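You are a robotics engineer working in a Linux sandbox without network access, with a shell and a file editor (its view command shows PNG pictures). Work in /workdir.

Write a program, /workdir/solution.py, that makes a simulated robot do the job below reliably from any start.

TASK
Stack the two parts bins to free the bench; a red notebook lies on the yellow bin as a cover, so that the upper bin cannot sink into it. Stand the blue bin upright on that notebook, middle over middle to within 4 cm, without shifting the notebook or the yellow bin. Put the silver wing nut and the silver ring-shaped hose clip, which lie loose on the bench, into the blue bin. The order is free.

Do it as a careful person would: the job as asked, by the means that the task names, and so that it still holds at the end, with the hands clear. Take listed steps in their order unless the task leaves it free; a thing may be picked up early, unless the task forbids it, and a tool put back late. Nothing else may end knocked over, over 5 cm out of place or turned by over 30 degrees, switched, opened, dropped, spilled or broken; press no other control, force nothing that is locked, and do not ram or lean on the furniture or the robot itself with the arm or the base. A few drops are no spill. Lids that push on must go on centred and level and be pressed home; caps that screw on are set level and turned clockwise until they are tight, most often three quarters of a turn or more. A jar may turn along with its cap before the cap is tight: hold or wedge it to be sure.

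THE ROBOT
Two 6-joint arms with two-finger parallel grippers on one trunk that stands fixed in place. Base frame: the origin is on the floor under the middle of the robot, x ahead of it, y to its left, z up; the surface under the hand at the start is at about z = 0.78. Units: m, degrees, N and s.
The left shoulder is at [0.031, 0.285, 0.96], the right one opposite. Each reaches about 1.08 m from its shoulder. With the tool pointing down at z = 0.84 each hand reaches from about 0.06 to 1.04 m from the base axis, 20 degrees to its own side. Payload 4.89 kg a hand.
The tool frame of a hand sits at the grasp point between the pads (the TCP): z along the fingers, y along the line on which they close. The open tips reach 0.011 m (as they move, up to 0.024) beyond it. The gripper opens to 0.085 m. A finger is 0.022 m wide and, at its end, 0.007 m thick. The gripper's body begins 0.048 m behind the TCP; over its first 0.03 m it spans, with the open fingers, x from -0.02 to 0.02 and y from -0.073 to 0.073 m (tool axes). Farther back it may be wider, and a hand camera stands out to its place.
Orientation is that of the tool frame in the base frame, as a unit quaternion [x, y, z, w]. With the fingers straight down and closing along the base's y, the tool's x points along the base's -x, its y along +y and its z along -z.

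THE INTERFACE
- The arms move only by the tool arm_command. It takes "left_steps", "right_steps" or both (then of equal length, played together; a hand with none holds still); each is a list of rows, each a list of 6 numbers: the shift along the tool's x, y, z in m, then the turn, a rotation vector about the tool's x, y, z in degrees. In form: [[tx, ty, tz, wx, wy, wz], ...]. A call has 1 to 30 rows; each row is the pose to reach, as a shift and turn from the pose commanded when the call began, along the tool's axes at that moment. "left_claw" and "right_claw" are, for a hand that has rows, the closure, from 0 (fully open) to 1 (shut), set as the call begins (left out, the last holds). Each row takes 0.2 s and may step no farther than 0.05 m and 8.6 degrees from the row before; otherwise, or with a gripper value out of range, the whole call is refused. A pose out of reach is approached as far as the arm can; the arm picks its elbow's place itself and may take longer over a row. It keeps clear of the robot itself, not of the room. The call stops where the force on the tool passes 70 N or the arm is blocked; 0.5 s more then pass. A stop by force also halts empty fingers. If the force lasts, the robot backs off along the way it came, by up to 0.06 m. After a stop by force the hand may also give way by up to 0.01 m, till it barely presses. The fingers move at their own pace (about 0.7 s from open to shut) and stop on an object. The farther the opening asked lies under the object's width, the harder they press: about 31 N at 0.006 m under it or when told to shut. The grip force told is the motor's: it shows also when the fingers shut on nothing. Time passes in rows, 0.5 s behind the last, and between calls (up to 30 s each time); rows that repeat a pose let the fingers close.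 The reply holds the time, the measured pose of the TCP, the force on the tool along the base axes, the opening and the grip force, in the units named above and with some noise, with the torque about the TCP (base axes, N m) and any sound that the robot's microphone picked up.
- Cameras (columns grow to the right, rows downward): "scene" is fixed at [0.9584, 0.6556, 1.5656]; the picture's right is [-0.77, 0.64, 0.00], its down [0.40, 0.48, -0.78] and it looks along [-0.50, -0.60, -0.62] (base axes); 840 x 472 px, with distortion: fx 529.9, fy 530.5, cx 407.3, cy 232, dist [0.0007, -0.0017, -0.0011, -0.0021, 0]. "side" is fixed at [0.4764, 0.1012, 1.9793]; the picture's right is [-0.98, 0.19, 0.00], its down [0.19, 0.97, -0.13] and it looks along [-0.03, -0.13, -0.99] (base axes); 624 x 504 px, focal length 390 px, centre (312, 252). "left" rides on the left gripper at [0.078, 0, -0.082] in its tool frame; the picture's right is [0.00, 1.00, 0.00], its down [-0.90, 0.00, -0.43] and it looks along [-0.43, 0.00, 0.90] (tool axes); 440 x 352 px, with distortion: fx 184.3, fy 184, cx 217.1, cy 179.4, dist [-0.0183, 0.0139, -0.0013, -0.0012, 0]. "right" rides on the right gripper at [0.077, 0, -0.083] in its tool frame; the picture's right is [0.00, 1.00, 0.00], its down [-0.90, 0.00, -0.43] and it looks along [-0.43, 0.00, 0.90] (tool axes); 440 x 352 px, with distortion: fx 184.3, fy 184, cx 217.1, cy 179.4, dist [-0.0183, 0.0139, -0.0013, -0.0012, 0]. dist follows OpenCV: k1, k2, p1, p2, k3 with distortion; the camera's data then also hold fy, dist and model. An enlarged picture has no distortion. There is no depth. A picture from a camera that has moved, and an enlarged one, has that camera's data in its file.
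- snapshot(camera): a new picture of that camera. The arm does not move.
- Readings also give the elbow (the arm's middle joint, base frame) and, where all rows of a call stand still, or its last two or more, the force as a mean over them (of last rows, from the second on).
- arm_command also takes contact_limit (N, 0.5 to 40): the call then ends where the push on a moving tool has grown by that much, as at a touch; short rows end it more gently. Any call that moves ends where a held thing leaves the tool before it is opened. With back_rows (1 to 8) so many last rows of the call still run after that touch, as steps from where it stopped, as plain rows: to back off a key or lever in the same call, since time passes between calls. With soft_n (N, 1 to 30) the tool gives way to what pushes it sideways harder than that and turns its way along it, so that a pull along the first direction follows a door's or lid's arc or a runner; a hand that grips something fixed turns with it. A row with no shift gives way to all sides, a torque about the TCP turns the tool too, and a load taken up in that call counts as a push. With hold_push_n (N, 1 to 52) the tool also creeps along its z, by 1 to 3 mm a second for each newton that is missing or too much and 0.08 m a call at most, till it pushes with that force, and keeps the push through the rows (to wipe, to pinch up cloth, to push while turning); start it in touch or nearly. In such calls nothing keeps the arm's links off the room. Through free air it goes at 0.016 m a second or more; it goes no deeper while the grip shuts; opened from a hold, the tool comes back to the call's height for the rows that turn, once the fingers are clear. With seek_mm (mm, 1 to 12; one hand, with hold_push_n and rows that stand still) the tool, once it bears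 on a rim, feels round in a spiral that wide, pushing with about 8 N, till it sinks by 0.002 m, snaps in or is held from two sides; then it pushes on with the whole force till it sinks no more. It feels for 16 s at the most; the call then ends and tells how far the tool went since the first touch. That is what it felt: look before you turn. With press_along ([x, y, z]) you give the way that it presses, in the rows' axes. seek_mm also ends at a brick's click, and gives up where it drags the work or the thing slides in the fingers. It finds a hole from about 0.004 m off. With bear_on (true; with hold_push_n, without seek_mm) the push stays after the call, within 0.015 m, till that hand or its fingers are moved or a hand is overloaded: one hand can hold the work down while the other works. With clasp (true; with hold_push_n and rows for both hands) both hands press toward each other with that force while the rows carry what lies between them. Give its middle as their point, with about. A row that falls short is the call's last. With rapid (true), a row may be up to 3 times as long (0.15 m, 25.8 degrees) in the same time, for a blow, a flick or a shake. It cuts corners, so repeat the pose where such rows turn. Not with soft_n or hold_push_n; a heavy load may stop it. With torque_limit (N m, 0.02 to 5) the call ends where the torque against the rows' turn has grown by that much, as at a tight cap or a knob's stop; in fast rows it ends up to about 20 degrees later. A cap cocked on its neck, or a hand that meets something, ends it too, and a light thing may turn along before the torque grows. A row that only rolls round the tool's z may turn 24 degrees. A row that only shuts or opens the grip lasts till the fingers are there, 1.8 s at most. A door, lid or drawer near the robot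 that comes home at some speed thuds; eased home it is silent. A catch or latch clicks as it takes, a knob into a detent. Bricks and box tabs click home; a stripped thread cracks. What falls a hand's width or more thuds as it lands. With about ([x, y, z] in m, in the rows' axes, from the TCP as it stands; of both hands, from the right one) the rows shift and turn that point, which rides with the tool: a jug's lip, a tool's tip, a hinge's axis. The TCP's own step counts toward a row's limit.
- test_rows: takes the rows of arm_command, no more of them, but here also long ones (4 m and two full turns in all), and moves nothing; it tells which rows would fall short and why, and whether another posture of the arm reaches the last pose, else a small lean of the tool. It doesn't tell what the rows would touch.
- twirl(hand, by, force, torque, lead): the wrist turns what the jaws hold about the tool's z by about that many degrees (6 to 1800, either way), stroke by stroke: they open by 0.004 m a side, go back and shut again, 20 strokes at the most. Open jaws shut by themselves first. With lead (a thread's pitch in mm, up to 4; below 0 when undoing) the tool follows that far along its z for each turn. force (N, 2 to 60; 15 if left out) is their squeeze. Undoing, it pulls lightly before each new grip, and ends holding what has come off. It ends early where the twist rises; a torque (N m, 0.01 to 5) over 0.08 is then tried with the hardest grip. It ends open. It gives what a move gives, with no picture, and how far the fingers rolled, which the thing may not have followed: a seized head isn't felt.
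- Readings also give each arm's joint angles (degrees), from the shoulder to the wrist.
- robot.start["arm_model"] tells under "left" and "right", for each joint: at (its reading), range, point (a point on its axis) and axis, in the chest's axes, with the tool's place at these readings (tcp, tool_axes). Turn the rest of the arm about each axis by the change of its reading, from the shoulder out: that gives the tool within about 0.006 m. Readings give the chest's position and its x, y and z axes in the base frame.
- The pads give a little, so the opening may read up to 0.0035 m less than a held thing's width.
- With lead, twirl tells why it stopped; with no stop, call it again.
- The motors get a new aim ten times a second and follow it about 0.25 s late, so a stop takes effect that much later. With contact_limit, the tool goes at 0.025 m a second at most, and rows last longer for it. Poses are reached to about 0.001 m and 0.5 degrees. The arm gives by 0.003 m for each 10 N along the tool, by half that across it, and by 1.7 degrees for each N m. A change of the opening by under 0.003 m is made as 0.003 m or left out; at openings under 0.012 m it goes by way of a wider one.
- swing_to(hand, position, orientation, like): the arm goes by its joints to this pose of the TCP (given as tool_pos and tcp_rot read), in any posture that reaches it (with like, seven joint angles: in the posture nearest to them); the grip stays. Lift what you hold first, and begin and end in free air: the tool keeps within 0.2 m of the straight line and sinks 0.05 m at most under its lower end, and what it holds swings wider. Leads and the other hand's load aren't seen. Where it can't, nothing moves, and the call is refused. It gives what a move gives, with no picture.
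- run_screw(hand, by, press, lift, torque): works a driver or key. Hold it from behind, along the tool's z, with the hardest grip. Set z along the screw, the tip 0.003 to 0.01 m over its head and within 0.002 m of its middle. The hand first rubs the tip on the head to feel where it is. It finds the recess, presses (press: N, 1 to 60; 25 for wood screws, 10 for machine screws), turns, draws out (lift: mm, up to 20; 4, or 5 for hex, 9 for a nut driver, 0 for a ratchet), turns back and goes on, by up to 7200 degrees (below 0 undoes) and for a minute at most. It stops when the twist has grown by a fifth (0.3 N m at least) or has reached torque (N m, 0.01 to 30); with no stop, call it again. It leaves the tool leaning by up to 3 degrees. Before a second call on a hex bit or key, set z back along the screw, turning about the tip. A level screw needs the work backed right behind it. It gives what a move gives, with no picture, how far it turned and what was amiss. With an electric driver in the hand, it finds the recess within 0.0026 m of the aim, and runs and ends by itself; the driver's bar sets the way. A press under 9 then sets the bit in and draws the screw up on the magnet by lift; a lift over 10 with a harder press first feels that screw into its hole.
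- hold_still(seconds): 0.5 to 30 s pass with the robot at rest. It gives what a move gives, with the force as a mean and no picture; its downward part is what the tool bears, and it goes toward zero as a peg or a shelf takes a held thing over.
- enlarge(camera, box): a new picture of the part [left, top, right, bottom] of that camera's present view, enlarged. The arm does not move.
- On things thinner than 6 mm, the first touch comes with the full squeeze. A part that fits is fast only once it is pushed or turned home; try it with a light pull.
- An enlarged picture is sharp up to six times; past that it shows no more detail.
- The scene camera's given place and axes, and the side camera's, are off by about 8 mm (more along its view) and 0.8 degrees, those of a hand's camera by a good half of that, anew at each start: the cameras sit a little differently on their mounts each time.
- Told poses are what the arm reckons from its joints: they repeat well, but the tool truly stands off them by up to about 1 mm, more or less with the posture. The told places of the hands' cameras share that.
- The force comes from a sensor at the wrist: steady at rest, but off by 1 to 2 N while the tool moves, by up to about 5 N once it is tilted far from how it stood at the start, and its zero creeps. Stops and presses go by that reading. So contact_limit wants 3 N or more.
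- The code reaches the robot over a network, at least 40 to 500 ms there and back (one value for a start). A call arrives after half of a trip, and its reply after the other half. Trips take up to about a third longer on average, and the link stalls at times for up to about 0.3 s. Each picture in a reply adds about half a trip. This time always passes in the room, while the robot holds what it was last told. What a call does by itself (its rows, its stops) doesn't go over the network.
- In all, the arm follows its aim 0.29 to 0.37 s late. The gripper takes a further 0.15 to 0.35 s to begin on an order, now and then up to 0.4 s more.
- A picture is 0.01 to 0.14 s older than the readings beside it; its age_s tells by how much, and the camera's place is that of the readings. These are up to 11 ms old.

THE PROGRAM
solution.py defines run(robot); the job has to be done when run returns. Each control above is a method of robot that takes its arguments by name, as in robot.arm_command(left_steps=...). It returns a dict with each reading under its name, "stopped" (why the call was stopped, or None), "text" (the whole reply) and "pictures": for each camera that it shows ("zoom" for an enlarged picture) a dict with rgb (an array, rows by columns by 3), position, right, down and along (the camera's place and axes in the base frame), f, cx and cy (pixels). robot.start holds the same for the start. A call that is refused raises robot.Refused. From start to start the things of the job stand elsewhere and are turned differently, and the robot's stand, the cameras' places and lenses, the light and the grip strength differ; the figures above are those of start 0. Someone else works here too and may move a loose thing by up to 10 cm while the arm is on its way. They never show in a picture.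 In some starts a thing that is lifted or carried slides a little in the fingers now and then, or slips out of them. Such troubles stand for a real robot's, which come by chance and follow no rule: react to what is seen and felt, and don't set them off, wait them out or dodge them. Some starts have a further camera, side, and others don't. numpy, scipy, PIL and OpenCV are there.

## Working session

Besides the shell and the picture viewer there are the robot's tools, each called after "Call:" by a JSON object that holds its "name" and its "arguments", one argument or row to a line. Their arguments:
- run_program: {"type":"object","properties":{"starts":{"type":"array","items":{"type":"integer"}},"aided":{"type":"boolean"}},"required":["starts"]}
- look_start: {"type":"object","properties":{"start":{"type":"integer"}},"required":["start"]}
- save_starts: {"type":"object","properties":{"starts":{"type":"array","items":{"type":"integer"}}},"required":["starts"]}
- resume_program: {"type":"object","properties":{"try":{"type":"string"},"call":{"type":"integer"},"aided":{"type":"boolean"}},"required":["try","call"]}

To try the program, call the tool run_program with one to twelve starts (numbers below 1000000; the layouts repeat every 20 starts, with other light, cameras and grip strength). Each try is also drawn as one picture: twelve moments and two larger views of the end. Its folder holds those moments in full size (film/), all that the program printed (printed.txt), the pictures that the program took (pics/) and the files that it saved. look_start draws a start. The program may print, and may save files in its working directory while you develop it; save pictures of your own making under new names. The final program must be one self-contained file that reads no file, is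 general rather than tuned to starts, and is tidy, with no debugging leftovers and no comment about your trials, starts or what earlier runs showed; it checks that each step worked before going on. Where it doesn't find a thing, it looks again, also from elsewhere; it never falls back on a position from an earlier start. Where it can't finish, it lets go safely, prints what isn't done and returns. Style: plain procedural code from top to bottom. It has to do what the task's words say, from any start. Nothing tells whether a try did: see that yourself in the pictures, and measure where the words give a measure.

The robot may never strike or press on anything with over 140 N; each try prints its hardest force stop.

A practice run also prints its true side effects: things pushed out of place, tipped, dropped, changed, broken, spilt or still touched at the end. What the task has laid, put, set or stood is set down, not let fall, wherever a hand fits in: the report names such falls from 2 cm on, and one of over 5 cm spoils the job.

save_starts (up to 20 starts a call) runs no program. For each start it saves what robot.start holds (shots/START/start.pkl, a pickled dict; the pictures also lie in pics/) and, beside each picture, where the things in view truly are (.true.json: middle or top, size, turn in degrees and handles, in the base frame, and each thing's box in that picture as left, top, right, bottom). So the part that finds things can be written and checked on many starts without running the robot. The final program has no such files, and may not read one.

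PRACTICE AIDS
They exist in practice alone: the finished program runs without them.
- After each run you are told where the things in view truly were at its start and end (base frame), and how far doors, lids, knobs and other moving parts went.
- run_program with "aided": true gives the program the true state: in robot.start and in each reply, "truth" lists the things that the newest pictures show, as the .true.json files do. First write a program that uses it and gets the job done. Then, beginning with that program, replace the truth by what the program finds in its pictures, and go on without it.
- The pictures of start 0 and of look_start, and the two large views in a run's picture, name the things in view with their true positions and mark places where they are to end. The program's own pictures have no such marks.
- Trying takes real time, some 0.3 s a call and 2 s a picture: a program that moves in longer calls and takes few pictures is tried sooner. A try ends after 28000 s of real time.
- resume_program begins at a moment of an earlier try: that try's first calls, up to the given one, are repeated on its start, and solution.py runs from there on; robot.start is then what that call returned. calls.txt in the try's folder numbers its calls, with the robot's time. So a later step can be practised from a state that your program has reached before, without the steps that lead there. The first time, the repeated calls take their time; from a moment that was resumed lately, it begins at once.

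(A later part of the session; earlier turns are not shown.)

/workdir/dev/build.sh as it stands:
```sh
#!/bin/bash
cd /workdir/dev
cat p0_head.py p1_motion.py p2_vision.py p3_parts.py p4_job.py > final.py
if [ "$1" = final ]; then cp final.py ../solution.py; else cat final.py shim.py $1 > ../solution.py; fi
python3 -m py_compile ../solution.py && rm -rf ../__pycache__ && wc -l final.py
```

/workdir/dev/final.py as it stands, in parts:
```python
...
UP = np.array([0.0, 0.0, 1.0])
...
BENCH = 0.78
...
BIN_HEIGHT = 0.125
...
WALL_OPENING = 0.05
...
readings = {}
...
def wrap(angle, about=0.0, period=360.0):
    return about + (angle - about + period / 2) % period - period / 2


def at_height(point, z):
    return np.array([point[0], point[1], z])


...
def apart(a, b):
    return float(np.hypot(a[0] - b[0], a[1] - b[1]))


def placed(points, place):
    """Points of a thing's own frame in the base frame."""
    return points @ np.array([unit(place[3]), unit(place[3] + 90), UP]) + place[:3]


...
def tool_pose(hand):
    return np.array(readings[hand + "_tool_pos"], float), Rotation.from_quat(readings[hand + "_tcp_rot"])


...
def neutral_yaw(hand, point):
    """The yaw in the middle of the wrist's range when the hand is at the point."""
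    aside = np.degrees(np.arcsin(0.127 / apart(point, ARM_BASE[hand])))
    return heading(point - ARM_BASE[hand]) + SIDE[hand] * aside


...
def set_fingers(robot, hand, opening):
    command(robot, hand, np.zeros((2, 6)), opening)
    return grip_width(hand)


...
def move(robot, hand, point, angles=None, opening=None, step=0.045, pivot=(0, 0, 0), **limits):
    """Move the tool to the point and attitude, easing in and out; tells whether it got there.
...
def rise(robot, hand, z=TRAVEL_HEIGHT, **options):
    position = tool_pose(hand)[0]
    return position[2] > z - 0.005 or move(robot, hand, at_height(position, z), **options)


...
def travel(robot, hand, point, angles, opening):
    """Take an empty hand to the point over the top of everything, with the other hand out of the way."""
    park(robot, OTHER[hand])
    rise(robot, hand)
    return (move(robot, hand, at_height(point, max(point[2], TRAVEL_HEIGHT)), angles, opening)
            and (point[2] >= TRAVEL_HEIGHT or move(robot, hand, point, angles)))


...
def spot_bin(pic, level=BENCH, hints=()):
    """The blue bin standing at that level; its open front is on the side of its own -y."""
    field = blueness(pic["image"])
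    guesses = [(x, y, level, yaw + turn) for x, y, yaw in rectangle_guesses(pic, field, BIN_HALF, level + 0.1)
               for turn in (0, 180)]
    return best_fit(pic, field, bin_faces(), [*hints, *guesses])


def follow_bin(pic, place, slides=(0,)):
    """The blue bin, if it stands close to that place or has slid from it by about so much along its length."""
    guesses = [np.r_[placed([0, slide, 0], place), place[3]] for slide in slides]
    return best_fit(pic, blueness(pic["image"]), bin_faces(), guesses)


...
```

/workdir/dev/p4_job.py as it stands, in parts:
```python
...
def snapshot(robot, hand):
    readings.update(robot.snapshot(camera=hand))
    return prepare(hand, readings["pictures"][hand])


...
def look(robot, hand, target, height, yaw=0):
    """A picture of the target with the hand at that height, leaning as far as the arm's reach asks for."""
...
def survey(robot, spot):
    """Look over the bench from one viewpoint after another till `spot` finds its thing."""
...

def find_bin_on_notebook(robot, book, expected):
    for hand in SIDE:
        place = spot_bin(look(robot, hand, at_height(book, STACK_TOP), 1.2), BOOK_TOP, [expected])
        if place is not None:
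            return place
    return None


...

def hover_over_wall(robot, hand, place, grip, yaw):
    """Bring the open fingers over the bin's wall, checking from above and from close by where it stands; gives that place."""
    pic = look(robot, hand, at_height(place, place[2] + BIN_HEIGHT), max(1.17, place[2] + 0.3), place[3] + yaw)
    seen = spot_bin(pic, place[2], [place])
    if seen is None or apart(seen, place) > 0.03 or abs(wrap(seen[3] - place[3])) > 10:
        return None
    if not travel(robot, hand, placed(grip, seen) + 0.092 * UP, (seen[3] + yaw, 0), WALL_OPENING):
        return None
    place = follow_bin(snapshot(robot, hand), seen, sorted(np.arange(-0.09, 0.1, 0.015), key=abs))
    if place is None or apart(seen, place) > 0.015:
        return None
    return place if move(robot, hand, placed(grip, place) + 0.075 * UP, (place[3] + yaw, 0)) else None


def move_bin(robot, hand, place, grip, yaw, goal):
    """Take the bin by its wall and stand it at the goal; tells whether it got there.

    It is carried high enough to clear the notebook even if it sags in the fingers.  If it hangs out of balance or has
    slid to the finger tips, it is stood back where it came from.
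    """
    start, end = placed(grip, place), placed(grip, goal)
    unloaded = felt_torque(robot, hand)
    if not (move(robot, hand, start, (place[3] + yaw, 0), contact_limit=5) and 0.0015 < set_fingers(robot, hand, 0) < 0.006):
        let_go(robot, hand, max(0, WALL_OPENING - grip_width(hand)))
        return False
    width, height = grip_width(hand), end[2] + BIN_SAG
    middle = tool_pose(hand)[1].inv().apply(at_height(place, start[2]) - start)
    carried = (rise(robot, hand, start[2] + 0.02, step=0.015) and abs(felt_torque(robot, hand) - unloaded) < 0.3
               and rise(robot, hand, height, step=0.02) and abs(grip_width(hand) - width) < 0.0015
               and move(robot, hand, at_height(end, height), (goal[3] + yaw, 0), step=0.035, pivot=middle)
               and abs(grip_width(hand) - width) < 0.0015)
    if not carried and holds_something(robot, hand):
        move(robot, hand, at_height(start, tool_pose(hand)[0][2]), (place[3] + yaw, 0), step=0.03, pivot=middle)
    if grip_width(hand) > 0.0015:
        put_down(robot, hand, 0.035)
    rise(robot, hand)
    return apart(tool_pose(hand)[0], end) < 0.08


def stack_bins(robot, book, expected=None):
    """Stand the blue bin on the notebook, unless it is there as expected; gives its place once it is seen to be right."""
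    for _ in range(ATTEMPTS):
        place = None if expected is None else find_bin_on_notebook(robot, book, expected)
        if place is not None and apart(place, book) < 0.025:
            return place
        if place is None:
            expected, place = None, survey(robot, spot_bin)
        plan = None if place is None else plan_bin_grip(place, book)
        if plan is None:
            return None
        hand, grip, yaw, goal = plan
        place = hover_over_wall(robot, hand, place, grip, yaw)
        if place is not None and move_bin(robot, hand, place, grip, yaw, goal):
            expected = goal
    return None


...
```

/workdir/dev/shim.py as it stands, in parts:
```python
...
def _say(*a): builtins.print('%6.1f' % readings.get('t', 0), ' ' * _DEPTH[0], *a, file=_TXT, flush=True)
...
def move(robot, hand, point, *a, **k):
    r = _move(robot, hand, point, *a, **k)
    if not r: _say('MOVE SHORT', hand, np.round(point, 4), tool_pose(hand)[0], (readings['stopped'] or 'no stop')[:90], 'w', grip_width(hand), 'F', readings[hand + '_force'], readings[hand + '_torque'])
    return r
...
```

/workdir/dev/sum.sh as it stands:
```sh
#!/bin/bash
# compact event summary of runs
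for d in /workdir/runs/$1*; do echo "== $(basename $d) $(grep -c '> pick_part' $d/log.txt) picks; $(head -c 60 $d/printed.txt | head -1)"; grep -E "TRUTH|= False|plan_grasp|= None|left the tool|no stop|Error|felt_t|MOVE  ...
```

View /workdir/runs/016_start11/film.png

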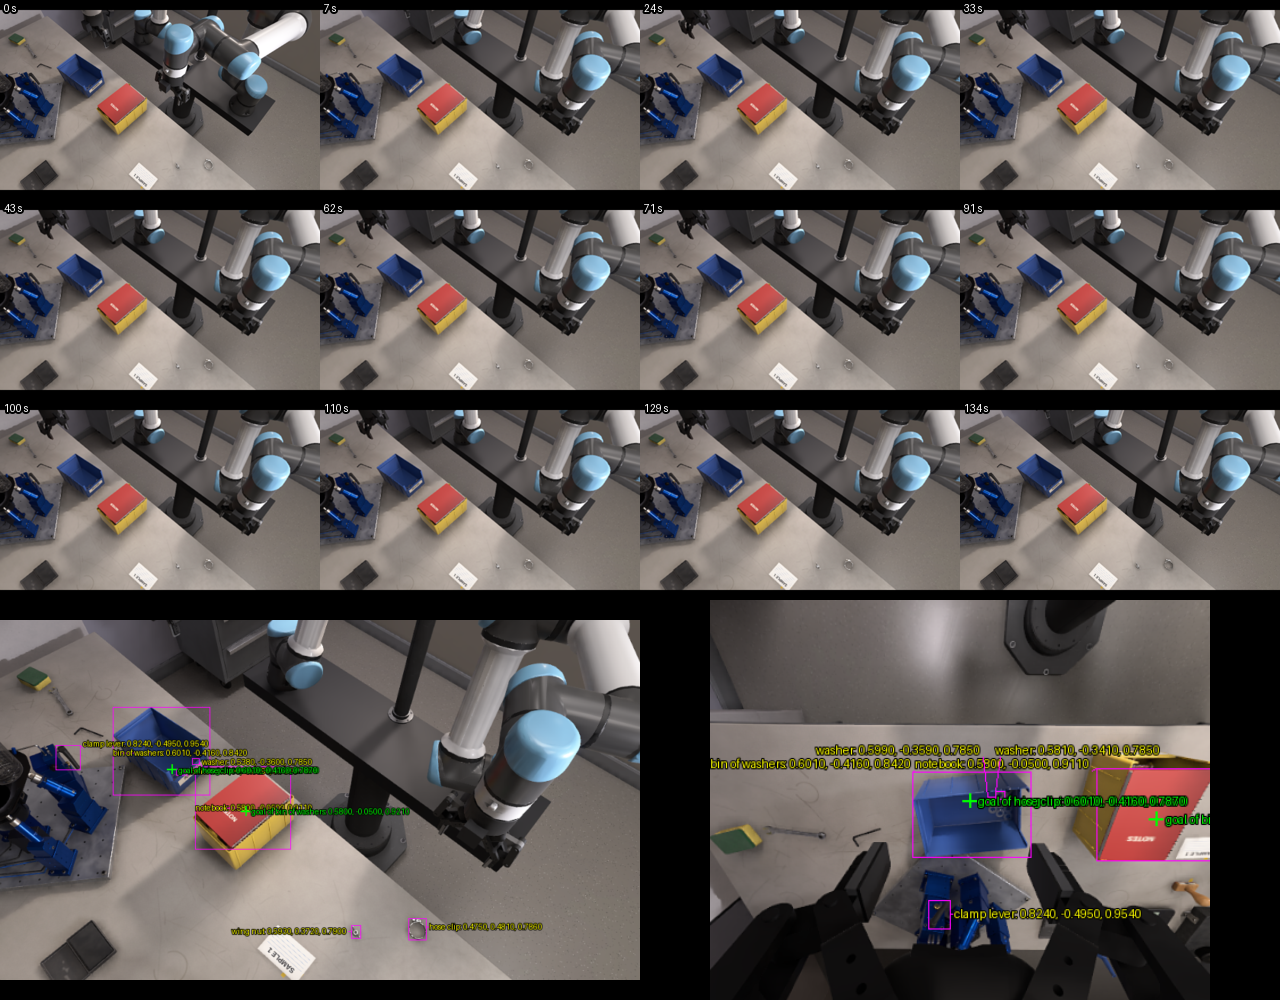

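```bash
cd /workdir/dev && python3 - <<'EOF'
s=open('p4_job.py').read()
s=s.replace('''def find_bin_on_notebook(''','''def find_bin_on_bench(robot):
    rough = survey(robot, spot_bin)
    if rough is None:
        return None
    hand = "left" if rough[1] > 0.1 else "right"
    yaw = wrap(rough[3] + 90, neutral_yaw(hand, rough[:3]), 180)
    place = spot_bin(look(robot, hand, at_height(rough, BENCH + BIN_HEIGHT), 1.17, yaw), BENCH, [rough])
    return rough if place is None else place


def find_bin_on_notebook(''')
old=s[s.index('def hover_over_wall'):s.index('def move_bin')]
new='''def hover_over_wall(robot, hand, seen, grip, yaw):
    """Bring the open fingers over the bin's wall and check from close by where it stands; gives that place."""
    if not travel(robot, hand, placed(grip, seen) + 0.092 * UP, (seen[3] + yaw, 0), WALL_OPENING):
        return None
    place = follow_bin(snapshot(robot, hand), seen, sorted(np.arange(-0.09, 0.1, 0.015), key=abs))
    if place is None or apart(seen, place) > 0.02:
        return None
    return place if move(robot, hand, placed(grip, place) + 0.075 * UP, (place[3] + yaw, 0)) else None


'''
s=s.replace(old,new).replace('expected, place = None, survey(robot, spot_bin)','expected, place = None, find_bin_on_bench(robot)')
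open('p4_job.py','w').write(s)
EOF
./build.sh; grep -n -B3 -A2 "left the tool" ../runs/016_start6/calls.txt | cut -c1-260 | head -40; head -5 ../runs/016_start6/calls.txt | cut -c1-300; ls ../runs/016_start6
```

```text
1026 final.py
1 3.2 s arm_command
2 5.4 s arm_command
3 5.7 s snapshot
4 8.6 s arm_command
5 12.6 s arm_command
calls.txt
film
film.png
log.pkl
log.txt
pics
printed.txt
solution.py
```

```bash
cd /workdir/dev && sed -i "s/'w', grip_width(hand), 'F',/'w', grip_width(hand), 'g', readings[hand + '_finger_force'], 'F',/" shim.py && ./build.sh
```

```text
1026 final.py
```

Call:
{"name": "run_program", "arguments": {
  "starts": [11,13,14,15,16,17,18,19],
  "aided": true
}}

```text
start 11: the program ran to its end; ended at 164 s after 78 calls; force stops 0; side effects: none; picture: runs/017_start11/film.png
truly, at the start (base frame, m): bin of washers middle [0.601, -0.416, 0.842], turned -173.0 degrees; notebook middle [0.58, -0.05, 0.911], turned -90.0 degrees; wing nut middle [0.593, 0.372, 0.79], turned -107.0 degrees; hose clip middle [0.475, 0.481, 0.786], turned -58.0 degrees; bin of fixture bolts middle [0.58, -0.05, 0.842], turned -90.0 degrees; washer middle [0.567, -0.321, 0.785], turned 58.0 degrees; washer middle [0.591, -0.318, 0.785], turned -111.0 degrees; bolt middle [0.479, -0.071, 0.793], turned 90.0 degrees; washer middle [0.557, -0.344, 0.785], turned 156.0 degrees; washer middle [0.581, -0.341, 0.785], turned -24.0 degrees; washer middle [0.538, -0.36, 0.785], turned -48.0 degrees; washer middle [0.608, -0.336, 0.785], turned -17.0 degrees; bottle cap middle [0.85, 0.43, 1.0], turned -60.0 degrees; washer middle [0.599, -0.359, 0.785], turned 123.0 degrees; washer middle [0.635, -0.335, 0.785], turned 136.0 degrees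; washer middle [0.623, -0.356, 0.785], turned -120.0 degrees
truly, at the end (base frame, m): bin of washers middle [0.581, -0.054, 0.98], turned -90.0 degrees; notebook middle [0.58, -0.05, 0.911], turned -90.0 degrees; wing nut middle [0.623, -0.054, 0.931], turned -179.0 degrees; hose clip middle [0.557, -0.055, 0.929], turned -88.0 degrees; washer middle [0.517, -0.11, 0.923], turned 36.0 degrees; washer middle [0.483, -0.103, 0.923], turned 16.0 degrees; bottle cap middle [0.85, 0.43, 1.0], turned -60.0 degrees; clamp lever middle [0.824, -0.495, 0.954], turned to 0.0 degrees (shut 0.0, open 75.0)
truly, parts that move: clamp lever turns from 0 (shut) to 75 (open) degrees: 0 at the start, 0 to 0 on the way, 0 at the end; front hold-down finger turns from 0 (shut) to 80 (open) degrees: 0 at the start, 0 to 0 on the way, 0 at the end; black star knob turns from 0 (shut) to 270 (open) degrees: 0 at the start, 0 to 0 on the way, 0 at the end; brass thumb screw turns from 0 (shut) to 360 (open) degrees: 0 at the start, 0 to 0 on the way, 0 at the end; front probe tip slides from 0 (shut) to 4 (open) mm: 3.2 at the start, 3.2 to 3.2 on the way, 3.2 at the end
Done: the blue bin stands on the notebook, with the wing nut and the hose clip in it.

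start 13: the program ran to its end; ended at 397 s after 194 calls; force stops 0; side effects: none; picture: runs/017_start13/film.png
truly, at the start (base frame, m): bin of washers middle [0.565, -0.42, 0.842], turned 115.0 degrees; notebook middle [0.63, 0.0, 0.911], turned -90.0 degrees; wing nut middle [0.707, 0.222, 0.79], turned -98.0 degrees; hose clip middle [0.505, 0.404, 0.786], turned 91.0 degrees; bolt middle [0.53, 0.039, 0.793], turned 90.0 degrees; bolt middle [0.551, 0.039, 0.793], turned -90.0 degrees; bolt middle [0.573, 0.039, 0.793], turned -90.0 degrees
truly, at the end (base frame, m): bin of washers middle [0.629, -0.002, 0.98], turned 90.0 degrees; notebook middle [0.63, 0.0, 0.911], turned -90.0 degrees; wing nut middle [0.587, -0.004, 0.931], turned 0.0 degrees; hose clip middle [0.653, -0.001, 0.929], turned 109.0 degrees
truly, parts that move: clamp lever turns from 0 (shut) to 75 (open) degrees: 0 at the start, 0 to 0 on the way, 0 at the end
Done: the blue bin stands on the notebook, with the wing nut and the hose clip in it.

start 14: the program ran to its end; ended at 162 s after 82 calls; force stops 0; side effects: none; picture: runs/017_start14/film.png
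truly, at the start (base frame, m): bin of washers middle [0.665, -0.286, 0.842], turned 83.0 degrees; notebook middle [0.63, -0.05, 0.911], turned -90.0 degrees; wing nut middle [0.667, 0.127, 0.79], turned 21.0 degrees; hose clip middle [0.5, 0.25, 0.786], turned -155.0 degrees; bottle cap middle [0.9, 0.297, 1.0], turned -60.0 degrees; bolt middle [0.551, -0.011, 0.793], turned -90.0 degrees; bolt middle [0.638, -0.011, 0.793], turned -90.0 degrees
truly, at the end (base frame, m): bin of washers middle [0.63, -0.055, 0.98], turned 90.0 degrees; notebook middle [0.63, -0.05, 0.911], turned -90.0 degrees; wing nut middle [0.588, -0.057, 0.931], turned -180.0 degrees; hose clip middle [0.656, -0.056, 0.929], turned 86.0 degrees
truly, parts that move: clamp lever turns from 0 (shut) to 75 (open) degrees: 0 at the start, 0 to 0 on the way, 0 at the end; black star knob turns from 0 (shut) to 270 (open) degrees: 0 at the start, 0 to 0 on the way, 0 at the end; front probe tip slides from 0 (shut) to 4 (open) mm: 3.2 at the start, 3.2 to 3.2 on the way, 3.2 at the end; front hold-down finger turns from 0 (shut) to 80 (open) degrees: 0 at the start, 0 to 0 on the way, 0 at the end
Done: the blue bin stands on the notebook, with the wing nut and the hose clip in it.

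start 15: the program ran to its end; ended at 166 s after 93 calls; force stops 0; side effects: none; picture: runs/017_start15/film.png
truly, at the start (base frame, m): bin of washers middle [0.601, -0.349, 0.842], turned -48.0 degrees; notebook middle [0.58, 0.0, 0.911], turned -90.0 degrees; wing nut middle [0.574, 0.166, 0.79], turned 34.0 degrees; hose clip middle [0.467, 0.456, 0.786], turned 149.0 degrees; bolt middle [0.501, 0.039, 0.793], turned -90.0 degrees; bin of fixture bolts middle [0.58, 0.0, 0.842], turned -90.0 degrees; bolt middle [0.48, 0.039, 0.793], turned 90.0 degrees; bolt middle [0.501, -0.021, 0.793], turned -90.0 degrees; bolt middle [0.479, -0.021, 0.793], turned 90.0 degrees
truly, at the end (base frame, m): bin of washers middle [0.583, -0.002, 0.98], turned -90.0 degrees; notebook middle [0.58, 0.0, 0.911], turned -90.0 degrees; wing nut middle [0.628, -0.003, 0.931], turned 0.0 degrees; hose clip middle [0.577, -0.001, 0.928], turned 106.0 degrees; clamp lever middle [0.824, -0.445, 0.954], turned to 0.0 degrees (shut 0.0, open 75.0)
truly, parts that move: clamp lever turns from 0 (shut) to 75 (open) degrees: 0 at the start, 0 to 0 on the way, 0 at the end; front hold-down finger turns from 0 (shut) to 80 (open) degrees: 0 at the start, 0 to 0 on the way, 0 at the end; front probe tip slides from 0 (shut) to 4 (open) mm: 3.2 at the start, 3.2 to 3.2 on the way, 3.2 at the end; black star knob turns from 0 (shut) to 270 (open) degrees: 0 at the start, 0 to 0 on the way, 0 at the end; brass thumb screw turns from 0 (shut) to 360 (open) degrees: 0 at the start, 0 to 0 on the way, 0 at the end
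Done: the blue bin stands on the notebook, with the wing nut and the hose clip in it.

start 16: the program ran to its end; ended at 325 s after 159 calls; force stops 0; side effects: none; picture: runs/017_start16/film.png
truly, at the start (base frame, m): bin of washers middle [0.608, -0.333, 0.842], turned 24.0 degrees; notebook middle [0.58, 0.0, 0.911], turned -90.0 degrees; wing nut middle [0.507, 0.185, 0.79], turned 70.0 degrees; hose clip middle [0.588, 0.41, 0.786], turned -111.0 degrees; bin of fixture bolts middle [0.58, 0.0, 0.842], turned -90.0 degrees; bolt middle [0.479, -0.021, 0.793], turned 90.0 degrees; bolt middle [0.631, -0.021, 0.793], turned 90.0 degrees; washer middle [0.605, -0.397, 0.785], turned 77.0 degrees; washer middle [0.627, -0.387, 0.785], turned -39.0 degrees; bolt middle [0.48, 0.039, 0.793], turned 90.0 degrees; clamp lever middle [0.824, -0.445, 0.954], turned to 0.0 degrees (shut 0.0, open 75.0); washer middle [0.685, -0.368, 0.785], turned 150.0 degrees; washer middle [0.6, -0.421, 0.785], turned -26.0 degrees; washer middle [0.625, -0.412, 0.785], turned -179.0 degrees; washer middle [0.649, -0.399, 0.785], turned 174.0 degrees; washer middle [0.672, -0.389, 0.785], turned -6.0 degrees
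truly, at the end (base frame, m): bin of washers middle [0.575, -0.005, 0.98], turned 90.0 degrees; notebook middle [0.58, 0.0, 0.911], turned -90.0 degrees; wing nut middle [0.534, -0.004, 0.931], turned 0.0 degrees; hose clip middle [0.589, -0.005, 0.928], turned -79.0 degrees; bottle cap middle [0.85, 0.439, 1.0], turned -60.0 degrees; clamp lever middle [0.824, -0.445, 0.954], turned to 0.0 degrees (shut 0.0, open 75.0)
truly, parts that move: clamp lever turns from 0 (shut) to 75 (open) degrees: 0 at the start, 0 to 0 on the way, 0 at the end; front hold-down finger turns from 0 (shut) to 80 (open) degrees: 0 at the start, 0 to 0 on the way, 0 at the end; front probe tip slides from 0 (shut) to 4 (open) mm: 3.2 at the start, 3.2 to 3.2 on the way, 3.2 at the end; black star knob turns from 0 (shut) to 270 (open) degrees: 0 at the start, 0 to 0 on the way, 0 at the end
Done: the blue bin stands on the notebook, with the wing nut and the hose clip in it.

start 17: the program ran to its end; ended at 230 s after 120 calls; force stops 0; side effects: washer tipped; washer tipped; washer tipped; picture: runs/017_start17/film.png
truly, at the start (base frame, m): bin of washers middle [0.607, -0.325, 0.842], turned 68.0 degrees; notebook middle [0.58, 0.05, 0.911], turned -90.0 degrees; wing nut middle [0.425, 0.364, 0.79], turned 59.0 degrees; hose clip middle [0.557, 0.326, 0.786], turned 7.0 degrees; clamp lever middle [0.824, -0.395, 0.954], turned to 0.0 degrees (shut 0.0, open 75.0); washer middle [0.658, -0.351, 0.785], turned 5.0 degrees; washer middle [0.687, -0.297, 0.785], turned -167.0 degrees; washer middle [0.649, -0.373, 0.785], turned 121.0 degrees; washer middle [0.692, -0.321, 0.785], turned 38.0 degrees; washer middle [0.682, -0.344, 0.785], turned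 -143.0 degrees; washer middle [0.674, -0.37, 0.785], turned -136.0 degrees; washer middle [0.662, -0.394, 0.785], turned 18.0 degrees; black star knob middle [0.869, -0.377, 0.96], turned to 0.0 degrees (shut 0.0, open 270.0); washer middle [0.707, -0.341, 0.785], turned -61.0 degrees; washer middle [0.716, -0.317, 0.785], turned 174.0 degrees; washer middle [0.697, -0.363, 0.785], turned 131.0 degrees
truly, at the end (base frame, m): bin of washers middle [0.577, 0.044, 0.98], turned 90.0 degrees; notebook middle [0.58, 0.05, 0.911], turned -90.0 degrees; wing nut middle [0.538, 0.045, 0.931], turned 179.0 degrees; hose clip middle [0.605, 0.045, 0.928], turned 92.0 degrees; bottle cap middle [0.85, 0.502, 1.0], turned -60.0 degrees
truly, parts that move: clamp lever turns from 0 (shut) to 75 (open) degrees: 0 at the start, 0 to 0 on the way, 0 at the end; black star knob turns from 0 (shut) to 270 (open) degrees: 0 at the start, 0 to 0 on the way, 0 at the end; front hold-down finger turns from 0 (shut) to 80 (open) degrees: 0 at the start, 0 to 0 on the way, 0 at the end; front probe tip slides from 0 (shut) to 4 (open) mm: 3.2 at the start, 3.2 to 3.2 on the way, 3.2 at the end; brass thumb screw turns from 0 (shut) to 360 (open) degrees: 0 at the start, 0 to 0 on the way, 0 at the end
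Done: the blue bin stands on the notebook, with the wing nut and the hose clip in it.

start 18: the program ran to its end; ended at 202 s after 100 calls; force stops 0; side effects: none; picture: runs/017_start18/film.png
truly, at the start (base frame, m): bin of washers middle [0.519, -0.255, 0.842], turned 67.0 degrees; notebook middle [0.58, 0.0, 0.911], turned -90.0 degrees; wing nut middle [0.576, 0.209, 0.79], turned 83.0 degrees; hose clip middle [0.488, 0.302, 0.786], turned 106.0 degrees; bolt middle [0.501, 0.039, 0.793], turned -90.0 degrees; bolt middle [0.479, 0.039, 0.793], turned 90.0 degrees; bin of fixture bolts middle [0.58, 0.0, 0.842], turned -90.0 degrees; bolt middle [0.479, -0.021, 0.793], turned 90.0 degrees; bolt middle [0.501, -0.021, 0.793], turned -90.0 degrees
truly, at the end (base frame, m): bin of washers middle [0.579, -0.005, 0.98], turned 90.0 degrees; notebook middle [0.58, 0.0, 0.911], turned -90.0 degrees; wing nut middle [0.536, -0.007, 0.931], turned -180.0 degrees; hose clip middle [0.594, -0.007, 0.928], turned -87.0 degrees; clamp lever middle [0.824, -0.445, 0.954], turned to 0.0 degrees (shut 0.0, open 75.0)
truly, parts that move: clamp lever turns from 0 (shut) to 75 (open) degrees: 0 at the start, 0 to 0 on the way, 0 at the end; front hold-down finger turns from 0 (shut) to 80 (open) degrees: 0 at the start, 0 to 0 on the way, 0 at the end; black star knob turns from 0 (shut) to 270 (open) degrees: 0 at the start, 0 to 0 on the way, 0 at the end; front probe tip slides from 0 (shut) to 4 (open) mm: 3.2 at the start, 3.2 to 3.2 on the way, 3.2 at the end
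Done: the blue bin stands on the notebook, with the wing nut and the hose clip in it.

start 19: the program ran to its end; ended at 164 s after 81 calls; force stops 0; side effects: none; picture: runs/017_start19/film.png
truly, at the start (base frame, m): bin of washers middle [0.556, -0.385, 0.842], turned 130.0 degrees; notebook middle [0.58, 0.0, 0.911], turned -90.0 degrees; wing nut middle [0.506, 0.293, 0.79], turned -44.0 degrees; hose clip middle [0.521, 0.156, 0.786], turned 68.0 degrees; bolt middle [0.501, 0.039, 0.793], turned -90.0 degrees; bolt middle [0.479, 0.039, 0.793], turned 90.0 degrees; bin of fixture bolts middle [0.58, 0.0, 0.842], turned -90.0 degrees; bolt middle [0.501, -0.021, 0.793], turned -90.0 degrees; bolt middle [0.479, -0.021, 0.793], turned 90.0 degrees
truly, at the end (base frame, m): bin of washers middle [0.596, -0.002, 0.98], turned 89.0 degrees; notebook middle [0.58, 0.0, 0.911], turned -90.0 degrees; wing nut middle [0.558, -0.004, 0.931], turned -180.0 degrees; hose clip middle [0.617, -0.006, 0.928], turned -72.0 degrees; clamp lever middle [0.824, -0.445, 0.954], turned to 0.0 degrees (shut 0.0, open 75.0)
truly, parts that move: clamp lever turns from 0 (shut) to 75 (open) degrees: 0 at the start, 0 to 0 on the way, 0 at the end; front hold-down finger turns from 0 (shut) to 80 (open) degrees: 0 at the start, 0 to 0 on the way, 0 at the end; front probe tip slides from 0 (shut) to 4 (open) mm: 3.2 at the start, 3.2 to 3.2 on the way, 3.2 at the end; black star knob turns from 0 (shut) to 270 (open) degrees: 0 at the start, 0 to 0 on the way, 0 at the end; brass thumb screw turns from 0 (shut) to 360 (open) degrees: 0 at the start, 0 to 0 on the way, 0 at the end
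Done: the blue bin stands on the notebook, with the wing nut and the hose clip in it.
```

```bash
cd /workdir/dev && ./sum.sh 017 40; grep -h "left the tool" ../runs/017*/log.txt | sed -E 's/.* w /w /' | cut -c1-80
```

```text
== 017_start11 2 picks; Done: the blue bin stands on the notebook, with the wing nut
 33.2 tq 0.1624| 42.8 tq 0.1037| 56.8 right [ 0.567 -0.1272 0.795 ] [ 0.5667 -0.1258 1.0036] touch w 0.0029 g 31.7| 67.3 TRUTH bin [0.581, -0.054, 0.98] -90.0 0| 71.1 plan ((73 0) 0.034 0)| 107.2 TRUTH wing nut [0.622, -0.055, 1.073] -180.0 0| 119.1 TRUTH wing nut [0.623, -0.054, 0.931] -179.0 0| 119.1 plan ((30 0) 0.066 0)| 144.9 TRUTH hose clip [0.556, -0.055, 1.072] -88.0 1| 156.9 TRUTH hose clip [0.557, -0.055, 0.929] -88.0 3
== 017_start13 8 picks; Done: the blue bin stands on the notebook, with the wing nut
 31.0 tq -0.06276| 40.0 tq -0.07482| 54.0 right [0.6458 0.0706 0.795 ] [0.645 0.0693 1.0246] touch w 0.0027 g 37.3| 65.2 TRUTH bin [0.629, -0.002, 0.98] 90.0 0| 69.4 plan ((81 0) 0.034 0)| 98.8 pick_part = False| 104.5 TRUTH wing nut [0.715, 0.281, 0.79] -94.0 0| 104.5 plan ((86 0) 0.034 0)| 148.4 TRUTH wing nut [0.587, -0.003, 1.074] 0.0 0| 166.2 TRUTH wing nut [0.587, -0.004, 0.931] 0.0 0| 166.2 plan ((-5 0) 0.066 0)| 187.2 left [0.6479 0.1987 0.835 ] [0.5925 0.2763 0.8342] the held thing left the tool w 0.0173 g 1.7| 187.2 carry_part = False| 195.7 TRUTH hose clip [0.578, 0.294, 0.786] 12.0 0| 195.7 plan ((-80 0) 0.066 0)| 224.2 left [0.6479 0.1987 0.835 ] [0.6223 0.2363 0.8342] the held thing left the tool w 0.0 g 1.9| 224.2 carry_part = False| 233.6 TRUTH hose clip [0.608, 0.268, 0.786] -14.0 0| 233.6 plan ((80 0) 0.066 0)| 263.6 left [0.6479 0.1987 0.835 ] [0.6234 0.246 0.8342] the held thing left the tool w 0.0235 g 1.9| 263.6 carry_part = False|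 268.9 TRUTH hose clip [0.617, 0.255, 0.786] -92.0 0| 268.9 plan ((10 0) 0.066 0)| 296.7 left [0.6479 0.1987 0.835 ] [0.6313 0.2352 0.8343] the held thing left the tool w 0.0 g 27.2| 296.7 carry_part = False| 303.3 TRUTH hose clip [0.621, 0.239, 0.786] -137.0 0| 303.3 plan ((-40 0) 0.066 0)| 328.9 left [0.6258 0.2362 0.8333] [0.6255 0.2365 0.8332] the held thing left the tool w 0.0305 g 0.1| 328.9 carry_part = False| 334.9 TRUTH hose clip [0.638, 0.233, 0.786] -163.0 0| 334.9 plan ((-75 0) 0.066 0)| 371.4 TRUTH hose clip [0.652, 0.0, 1.071] 102.0 2| 389.4 TRUTH hose clip [0.653, -0.001, 0.929] 109.0 4
== 017_start14 2 picks; Done: the blue bin stands on the notebook, with the wing nut
 26.9 tq -0.00743| 35.1 tq -0.004916| 47.0 right [ 0.6458 -0.1272 0.795 ] [ 0.6461 -0.1267 1.0042] touch w 0.0029 g 18.2| 57.1 TRUTH bin [0.63, -0.055, 0.98] 90.0 0| 60.9 plan ((21 0) 0.034 0)| 99.2 TRUTH wing nut [0.587, -0.057, 1.072] -180.0 1| 116.1 TRUTH wing nut [0.588, -0.057, 0.931] -180.0 0| 116.1 plan ((-60 0) 0.066 0)| 139.8 TRUTH hose clip [0.656, -0.057, 1.071] 86.0 1| 156.4 TRUTH hose clip [0.656, -0.056, 0.929] 86.0 3
== 017_start15 3 picks; Done: the blue bin stands on the notebook, with the wing nut
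 29.8 tq -0.01875| 38.1 tq 0.04421| 51.4 right [0.57 0.0704 0.795 ] [0.5695 0.0704 1.0036] touch w 0.0027 g 31.4| 62.5 TRUTH bin [0.583, -0.002, 0.98] -90.0 0| 65.9 plan ((32 5) 0.034 0)| 95.8 TRUTH wing nut [0.627, -0.003, 1.072] 1.0 4| 107.1 TRUTH wing nut [0.628, -0.003, 0.931] 0.0 0| 107.1 plan ((-80 0) 0.066 0)| 115.2 TRUTH hose clip [0.469, 0.407, 0.786] 149.0 0| 116.8 pick_part = False| 122.1 TRUTH hose clip [0.47, 0.366, 0.786] 138.0 0| 122.1 plan ((35 0) 0.066 0)| 149.4 TRUTH hose clip [0.577, -0.001, 1.071] 106.0 0| 160.5 TRUTH hose clip [0.577, -0.001, 0.928] 106.0 0
== 017_start16 6 picks; Done: the blue bin stands on the notebook, with the wing nut
 32.4 tq -0.01145| 41.4 tq -0.028| 54.9 right [ 0.5952 -0.0772 0.795 ] [ 0.5949 -0.0768 1.0106] touch w 0.0026 g 39.6| 65.7 TRUTH bin [0.575, -0.005, 0.98] 90.0 0| 69.7 plan ((-110 0) 0.034 0)| 107.6 TRUTH wing nut [0.533, -0.006, 1.073] 0.0 1| 126.0 TRUTH wing nut [0.534, -0.004, 0.931] 0.0 0| 126.0 plan ((-25 0) 0.066 0)| 151.3 left [0.5969 0.1944 1.088 ] [0.5963 0.1947 1.0139] the held thing left the tool w 0.0172 g 1.6| 151.3 carry_part = False| 161.9 TRUTH hose clip [0.562, 0.2, 0.786] 83.0 0| 161.9 plan ((0 0) 0.066 0)| 187.4 left [0.5968 0.1943 0.835 ] [0.5672 0.1984 0.834 ] the held thing left the tool w 0.0089 g 1.8| 187.4 carry_part = False| 193.7 TRUTH hose clip [0.563, 0.192, 0.786] 50.0 0| 193.7 plan ((-30 0) 0.066 0)| 218.6 left [0.5579 0.1946 0.8333] [0.5574 0.1948 0.8331] the held thing left the tool w 0.03 g 0.2| 218.6 carry_part = False| 224.5 plan ((-40 0) 0.066 0)| 254.0 left [0.5968 0.1943 0.835 ] [0.572 0.1942 0.8339] the held thing left the tool w 0.005 g 1.3| 254.0 carry_part = False| 261.7 TRUTH hose clip [0.565, 0.197, 0.786] 11.0 0| 261.7 plan ((-80 0) 0.066 0)| 299.0 TRUTH hose clip [0.59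, -0.007, 1.072] -80.0 1| 317.3 TRUTH hose clip [0.589, -0.005, 0.928] -79.0 0
== 017_start17 3 picks; Done: the blue bin stands on the notebook, with the wing nut
 26.7 tq 0.086| 34.5 tq -0.03913| 47.1 move_bin = False| 49.2 TRUTH bin [0.53, -0.461, 0.842] 58.0 0| 58.4 tq -0.08277| 66.2 tq 0.05692| 80.0 right [ 0.597 -0.0273 0.795 ] [ 0.5975 -0.0276 1.0084] touch w 0.0029 g 22.4| 89.6 TRUTH bin [0.577, 0.044, 0.98] 90.0 0| 92.8 plan ((62 0) 0.034 0)| 128.6 TRUTH wing nut [0.54, 0.043, 1.074] 180.0 0| 145.1 TRUTH wing nut [0.538, 0.045, 0.931] 179.0 0| 145.1 plan ((-90 0) 0.066 0)| 163.8 left [0.6015 0.2436 1.088 ] [0.6002 0.243 0.9171] the held thing left the tool w 0.0255 g 1.9| 163.8 carry_part = False| 174.0 TRUTH hose clip [0.599, 0.243, 0.786] -63.0 0| 174.0 plan ((25 0) 0.066 0)| 208.0 TRUTH hose clip [0.606, 0.043, 1.071] 92.0 1| 224.8 TRUTH hose clip [0.605, 0.045, 0.928] 92.0 0
== 017_start18 3 picks; Done: the blue bin stands on the notebook, with the wing nut
 27.2 tq -0.006234| 35.3 tq -0.08654| 47.1 right [ 0.5967 -0.0768 0.795 ] [ 0.5965 -0.0764 1.0193] touch w 0.0028 g 30.3| 57.1 TRUTH bin [0.579, -0.005, 0.98] 90.0 0| 60.7 plan ((83 0) 0.034 0)| 104.8 TRUTH wing nut [0.537, -0.006, 1.078] -180.0 0| 122.0 TRUTH wing nut [0.536, -0.007, 0.931] -180.0 0| 122.0 plan ((25 0) 0.066 0)| 138.3 left [0.5994 0.1941 0.835 ] [0.5193 0.2669 0.8334] the held thing left the tool w 0.0 g 13.9| 138.3 carry_part = False| 144.1 TRUTH hose clip [0.489, 0.279, 0.786] 33.0 0| 144.1 plan ((-60 0) 0.066 0)| 179.0 TRUTH hose clip [0.593, -0.006, 1.07] -87.0 1| 196.3 TRUTH hose clip [0.594, -0.007, 0.928] -87.0 0
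== 017_start19 2 picks; Done: the blue bin stands on the notebook, with the wing nut
 27.7 tq 0.05631| 36.1 tq 0.04993| 49.8 right [0.6008 0.0703 0.795 ] [0.6007 0.0702 1.0038] touch w 0.0028 g 33.2| 60.9 TRUTH bin [0.596, -0.002, 0.98] 89.0 0| 64.6 plan ((-45 0) 0.034 0)| 98.6 TRUTH wing nut [0.559, -0.003, 1.072] -179.0 0| 115.8 TRUTH wing nut [0.558, -0.004, 0.931] -180.0 0| 115.8 plan ((-45 -5) 0.066 0)| 140.5 TRUTH hose clip [0.617, -0.005, 1.07] -68.0 5| 157.9 TRUTH hose clip [0.617, -0.006, 0.928] -72.0 0
w 0.0173 g 1.7 F [0.1, 0.4, 0.1] [-0.06, 0.01, -0.02]
w 0.0 g 1.9 F [0.1, 0.0, 0.1] [-0.01, 0.01, -0.01]
w 0.0235 g 1.9 F [0.2, 0.2, -0.2] [-0.05, 0.03, -0.03]
w 0.0 g 27.2 F [0.3, 0.2, 0.4] [-0.04, 0.05, -0.03]
w 0.0305 g 0.1 F [0.0, -0.1, -0.1] [0.0, -0.02, -0.04]
w 0.0172 g 1.6 F [-0.1, 0.1, 0.1] [-0.01, 0.0, -0.01]
w 0.0089 g 1.8 F [-0.7, -0.3, 0.3] [0.03, -0.08, 0.0]
w 0.03 g 0.2 F [-0.3, 0.1, 0.0] [-0.02, -0.04, 0.01]
w 0.005 g 1.3 F [0.1, 0.1, -0.3] [-0.02, 0.03, 0.0]
w 0.0255 g 1.9 F [-0.6, 0.2, 0.0] [-0.01, -0.09, -0.02]
w 0.0 g 13.9 F [0.1, -1.2, 0.7] [0.15, 0.01, 0.0]
```

View /workdir/runs/017_start17/film.png

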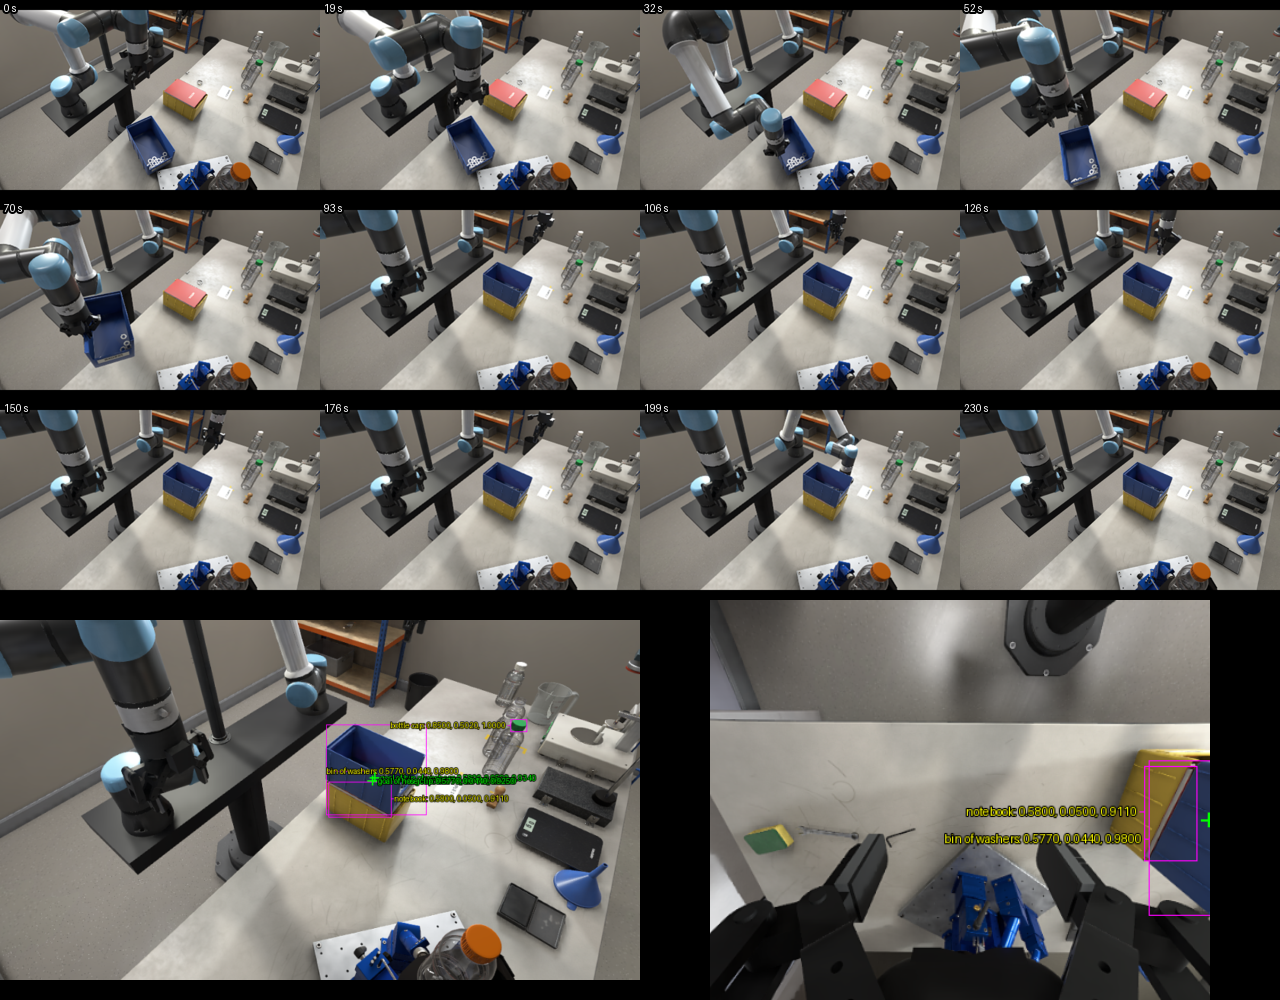

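```bash
cd /workdir/dev && sed -n '/> move_bin/,/move_bin =/p' ../runs/017_start17/log.txt | cut -c1-200; grep plan_bin ../runs/017_start17/log.txt; sed -n 8,32p ../runs/017_start17/calls.txt | paste -sd'|'; ls ../runs/017_start17/film; cat x_probe.py
```

```text
  25.5  > move_bin right [ 0.6137 -0.3293  0.78   67.5535] [-0.0735 -0.015   0.085 ]
  26.7   felt_torque = 0.086
  32.2   set_fingers = 0.0032
  34.5   felt_torque = -0.03913
  43.0   set_fingers = 0.0052
  47.1  move_bin = False
  57.1  > move_bin right [ 0.5337 -0.4656  0.78   57.3889] [-0.0735 -0.015   0.085 ]
  58.4   felt_torque = -0.08277
  63.9   set_fingers = 0.0029
  66.2   felt_torque = 0.05692
  80.0   MOVE SHORT right [ 0.597  -0.0273  0.795 ] [ 0.5975 -0.0276  1.0084] stopped in row 4 (right hand): the force on the tool changed by as much as was asked; the  w 0.0029 g 22.4 F [0.2, 0.2, -2
  81.5   set_fingers = 0.038
  83.1  move_bin = True
  19.3  plan_bin_grip = (right [-0.0735 -0.015   0.085 ] -90 [ 0.5831  0.0455  0.918  89.8058])
  52.1  plan_bin_grip = (right [-0.0735 -0.015   0.085 ] -90 [ 0.5831  0.0455  0.918  89.8058])
8 16.7 s arm_command|9 16.8 s snapshot|10 19.3 s arm_command|11 19.4 s snapshot|12 22.3 s arm_command|13 23.8 s arm_command|14 23.8 s snapshot|15 25.5 s arm_command|16 26.7 s arm_command|17 30.4 s arm_command|18 32.2 s arm_command|19 33.3 s arm_command|20 34.5 s arm_command|21 38.3 s arm_command|22 42.0 s arm_command|23 43.0 s arm_command|24 47.1 s arm_command|25 49.2 s arm_command|26 49.2 s snapshot|27 52.1 s arm_command|28 52.2 s snapshot|29 54.0 s arm_command|30 55.4 s arm_command|31 55.5 s snapshot|32 57.1 s arm_command
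00_0s.png
01_19s.png
02_32s.png
03_52s.png
04_70s.png
05_93s.png
06_106s.png
07_126s.png
08_150s.png
09_176s.png
10_199s.png
11_230s.png


def rep(tag, name='bin of washers', hand='right'):
    t = {x['name']: x for x in readings.get('truth', [])}
    b = t.get(name, {})
    _say(tag, readings[hand + '_tool_pos'], readings[hand + '_grip_width'], readings[hand + '_finger_force'], readings[hand + '_force'], readings[hand + '_torque'], b.get('centre'), b.get('yaw'), b.get('tilt'), (readings.get('stopped') or '')[:60])
def run(robot):
    readings.update(robot.start)
    rep('start')
    for k in range(10):
        move(robot, 'right', tool_pose('right')[0] + 0.02 * UP, step=0.025); rep('up')
    for k in range(6):
        readings.update(robot.hold_still(seconds=2)); rep('hold')
```

```bash
cd /workdir/dev && cat > x_probe.py <<'EOF'


def rep(robot, tag, hand='right'):
    t = {x['name']: x for x in readings.get('truth', [])}
    b = t.get('bin of washers', {}); n = t.get('notebook', {})
    _say(tag, readings[hand + '_tool_pos'], readings[hand + '_grip_width'], readings[hand + '_finger_force'], readings[hand + '_force'], readings[hand + '_torque'], b.get('centre'), b.get('yaw'), b.get('tilt'), b.get('foot_top_z'), n.get('centre'), n.get('tilt'), (readings.get('stopped') or '')[:40])
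def shot(robot, name):
    readings.update(robot.snapshot(camera='scene')); cv2.imwrite(name + '.png', np.asarray(readings['pictures']['scene']['rgb'])[:, :, ::-1])
def run(robot):
    readings.update(robot.start)
    shot(robot, 'a'); rep(robot, 'start')
    for k in range(8):
        ok = move(robot, 'right', tool_pose('right')[0] - 0.02 * UP, contact_limit=5); shot(robot, 'b%d' % k); rep(robot, 'down')
        if not ok: break
    set_fingers(robot, 'right', 0.038); shot(robot, 'c'); rep(robot, 'open')
    rise(robot, 'right', 1.2); shot(robot, 'd'); rep(robot, 'up')
EOF
./build.sh x_probe.py
```

```text
1026 final.py
```

Call:
{"name": "resume_program", "arguments": {
  "try": "017_start17",
  "call": 22,
  "aided": true
}}

```text
start 17: the program ran to its end; ended at 52 s after 13 calls; force stops 0; side effects: none; picture: runs/018_start17/film.png
truly, at the start (base frame, m): bin of washers middle [0.607, -0.325, 0.842], turned 68.0 degrees; notebook middle [0.58, 0.05, 0.911], turned -90.0 degrees; wing nut middle [0.425, 0.364, 0.79], turned 59.0 degrees; hose clip middle [0.557, 0.326, 0.786], turned 7.0 degrees; clamp lever middle [0.824, -0.395, 0.954], turned to 0.0 degrees (shut 0.0, open 75.0); washer middle [0.658, -0.351, 0.785], turned 5.0 degrees; washer middle [0.687, -0.297, 0.785], turned -167.0 degrees; washer middle [0.649, -0.373, 0.785], turned 121.0 degrees; washer middle [0.692, -0.321, 0.785], turned 38.0 degrees; washer middle [0.682, -0.344, 0.785], turned -143.0 degrees; washer middle [0.674, -0.37, 0.785], turned -136.0 degrees; washer middle [0.662, -0.394, 0.785], turned 18.0 degrees; black star knob middle [0.869, -0.377, 0.96], turned to 0.0 degrees (shut 0.0, open 270.0); washer middle [0.707, -0.341, 0.785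], turned -61.0 degrees; washer middle [0.716, -0.317, 0.785], turned 174.0 degrees; washer middle [0.697, -0.363, 0.785], turned 131.0 degrees
truly, at the end (base frame, m): bin of washers middle [0.577, 0.045, 0.98], turned 90.0 degrees; notebook middle [0.58, 0.05, 0.911], turned -90.0 degrees; wing nut middle [0.425, 0.364, 0.79], turned 59.0 degrees; hose clip middle [0.557, 0.326, 0.786], turned 7.0 degrees; washer middle [0.647, 0.036, 0.923], turned 38.0 degrees; washer middle [0.673, 0.009, 0.923], turned 71.0 degrees; washer middle [0.675, 0.033, 0.923], turned -77.0 degrees; washer middle [0.65, 0.059, 0.923], turned -118.0 degrees; washer middle [0.614, 0.084, 0.923], turned 174.0 degrees; washer middle [0.675, 0.056, 0.923], turned 163.0 degrees; washer middle [0.64, 0.081, 0.923], turned -154.0 degrees; washer middle [0.595, 0.102, 0.923], turned -17.0 degrees; washer middle [0.676, 0.079, 0.923], turned -45.0 degrees; washer middle [0.629, 0.102, 0.923], turned -144.0 degrees; washer middle [0.652, 0.102, 0.923], turned 66.0 degrees; washer middle [0.676, 0.102, 0.923], turned -165.0 degrees
truly, parts that move: clamp lever turns from 0 (shut) to 75 (open) degrees: 0 at the start, 0 to 0 on the way, 0 at the end; black star knob turns from 0 (shut) to 270 (open) degrees: 0 at the start, 0 to 0 on the way, 0 at the end; front hold-down finger turns from 0 (shut) to 80 (open) degrees: 0 at the start, 0 to 0 on the way, 0 at the end; front probe tip slides from 0 (shut) to 4 (open) mm: 3.2 at the start, 3.2 to 3.2 on the way, 3.2 at the end; brass thumb screw turns from 0 (shut) to 360 (open) degrees: 0 at the start, 0 to 0 on the way, 0 at the end
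```

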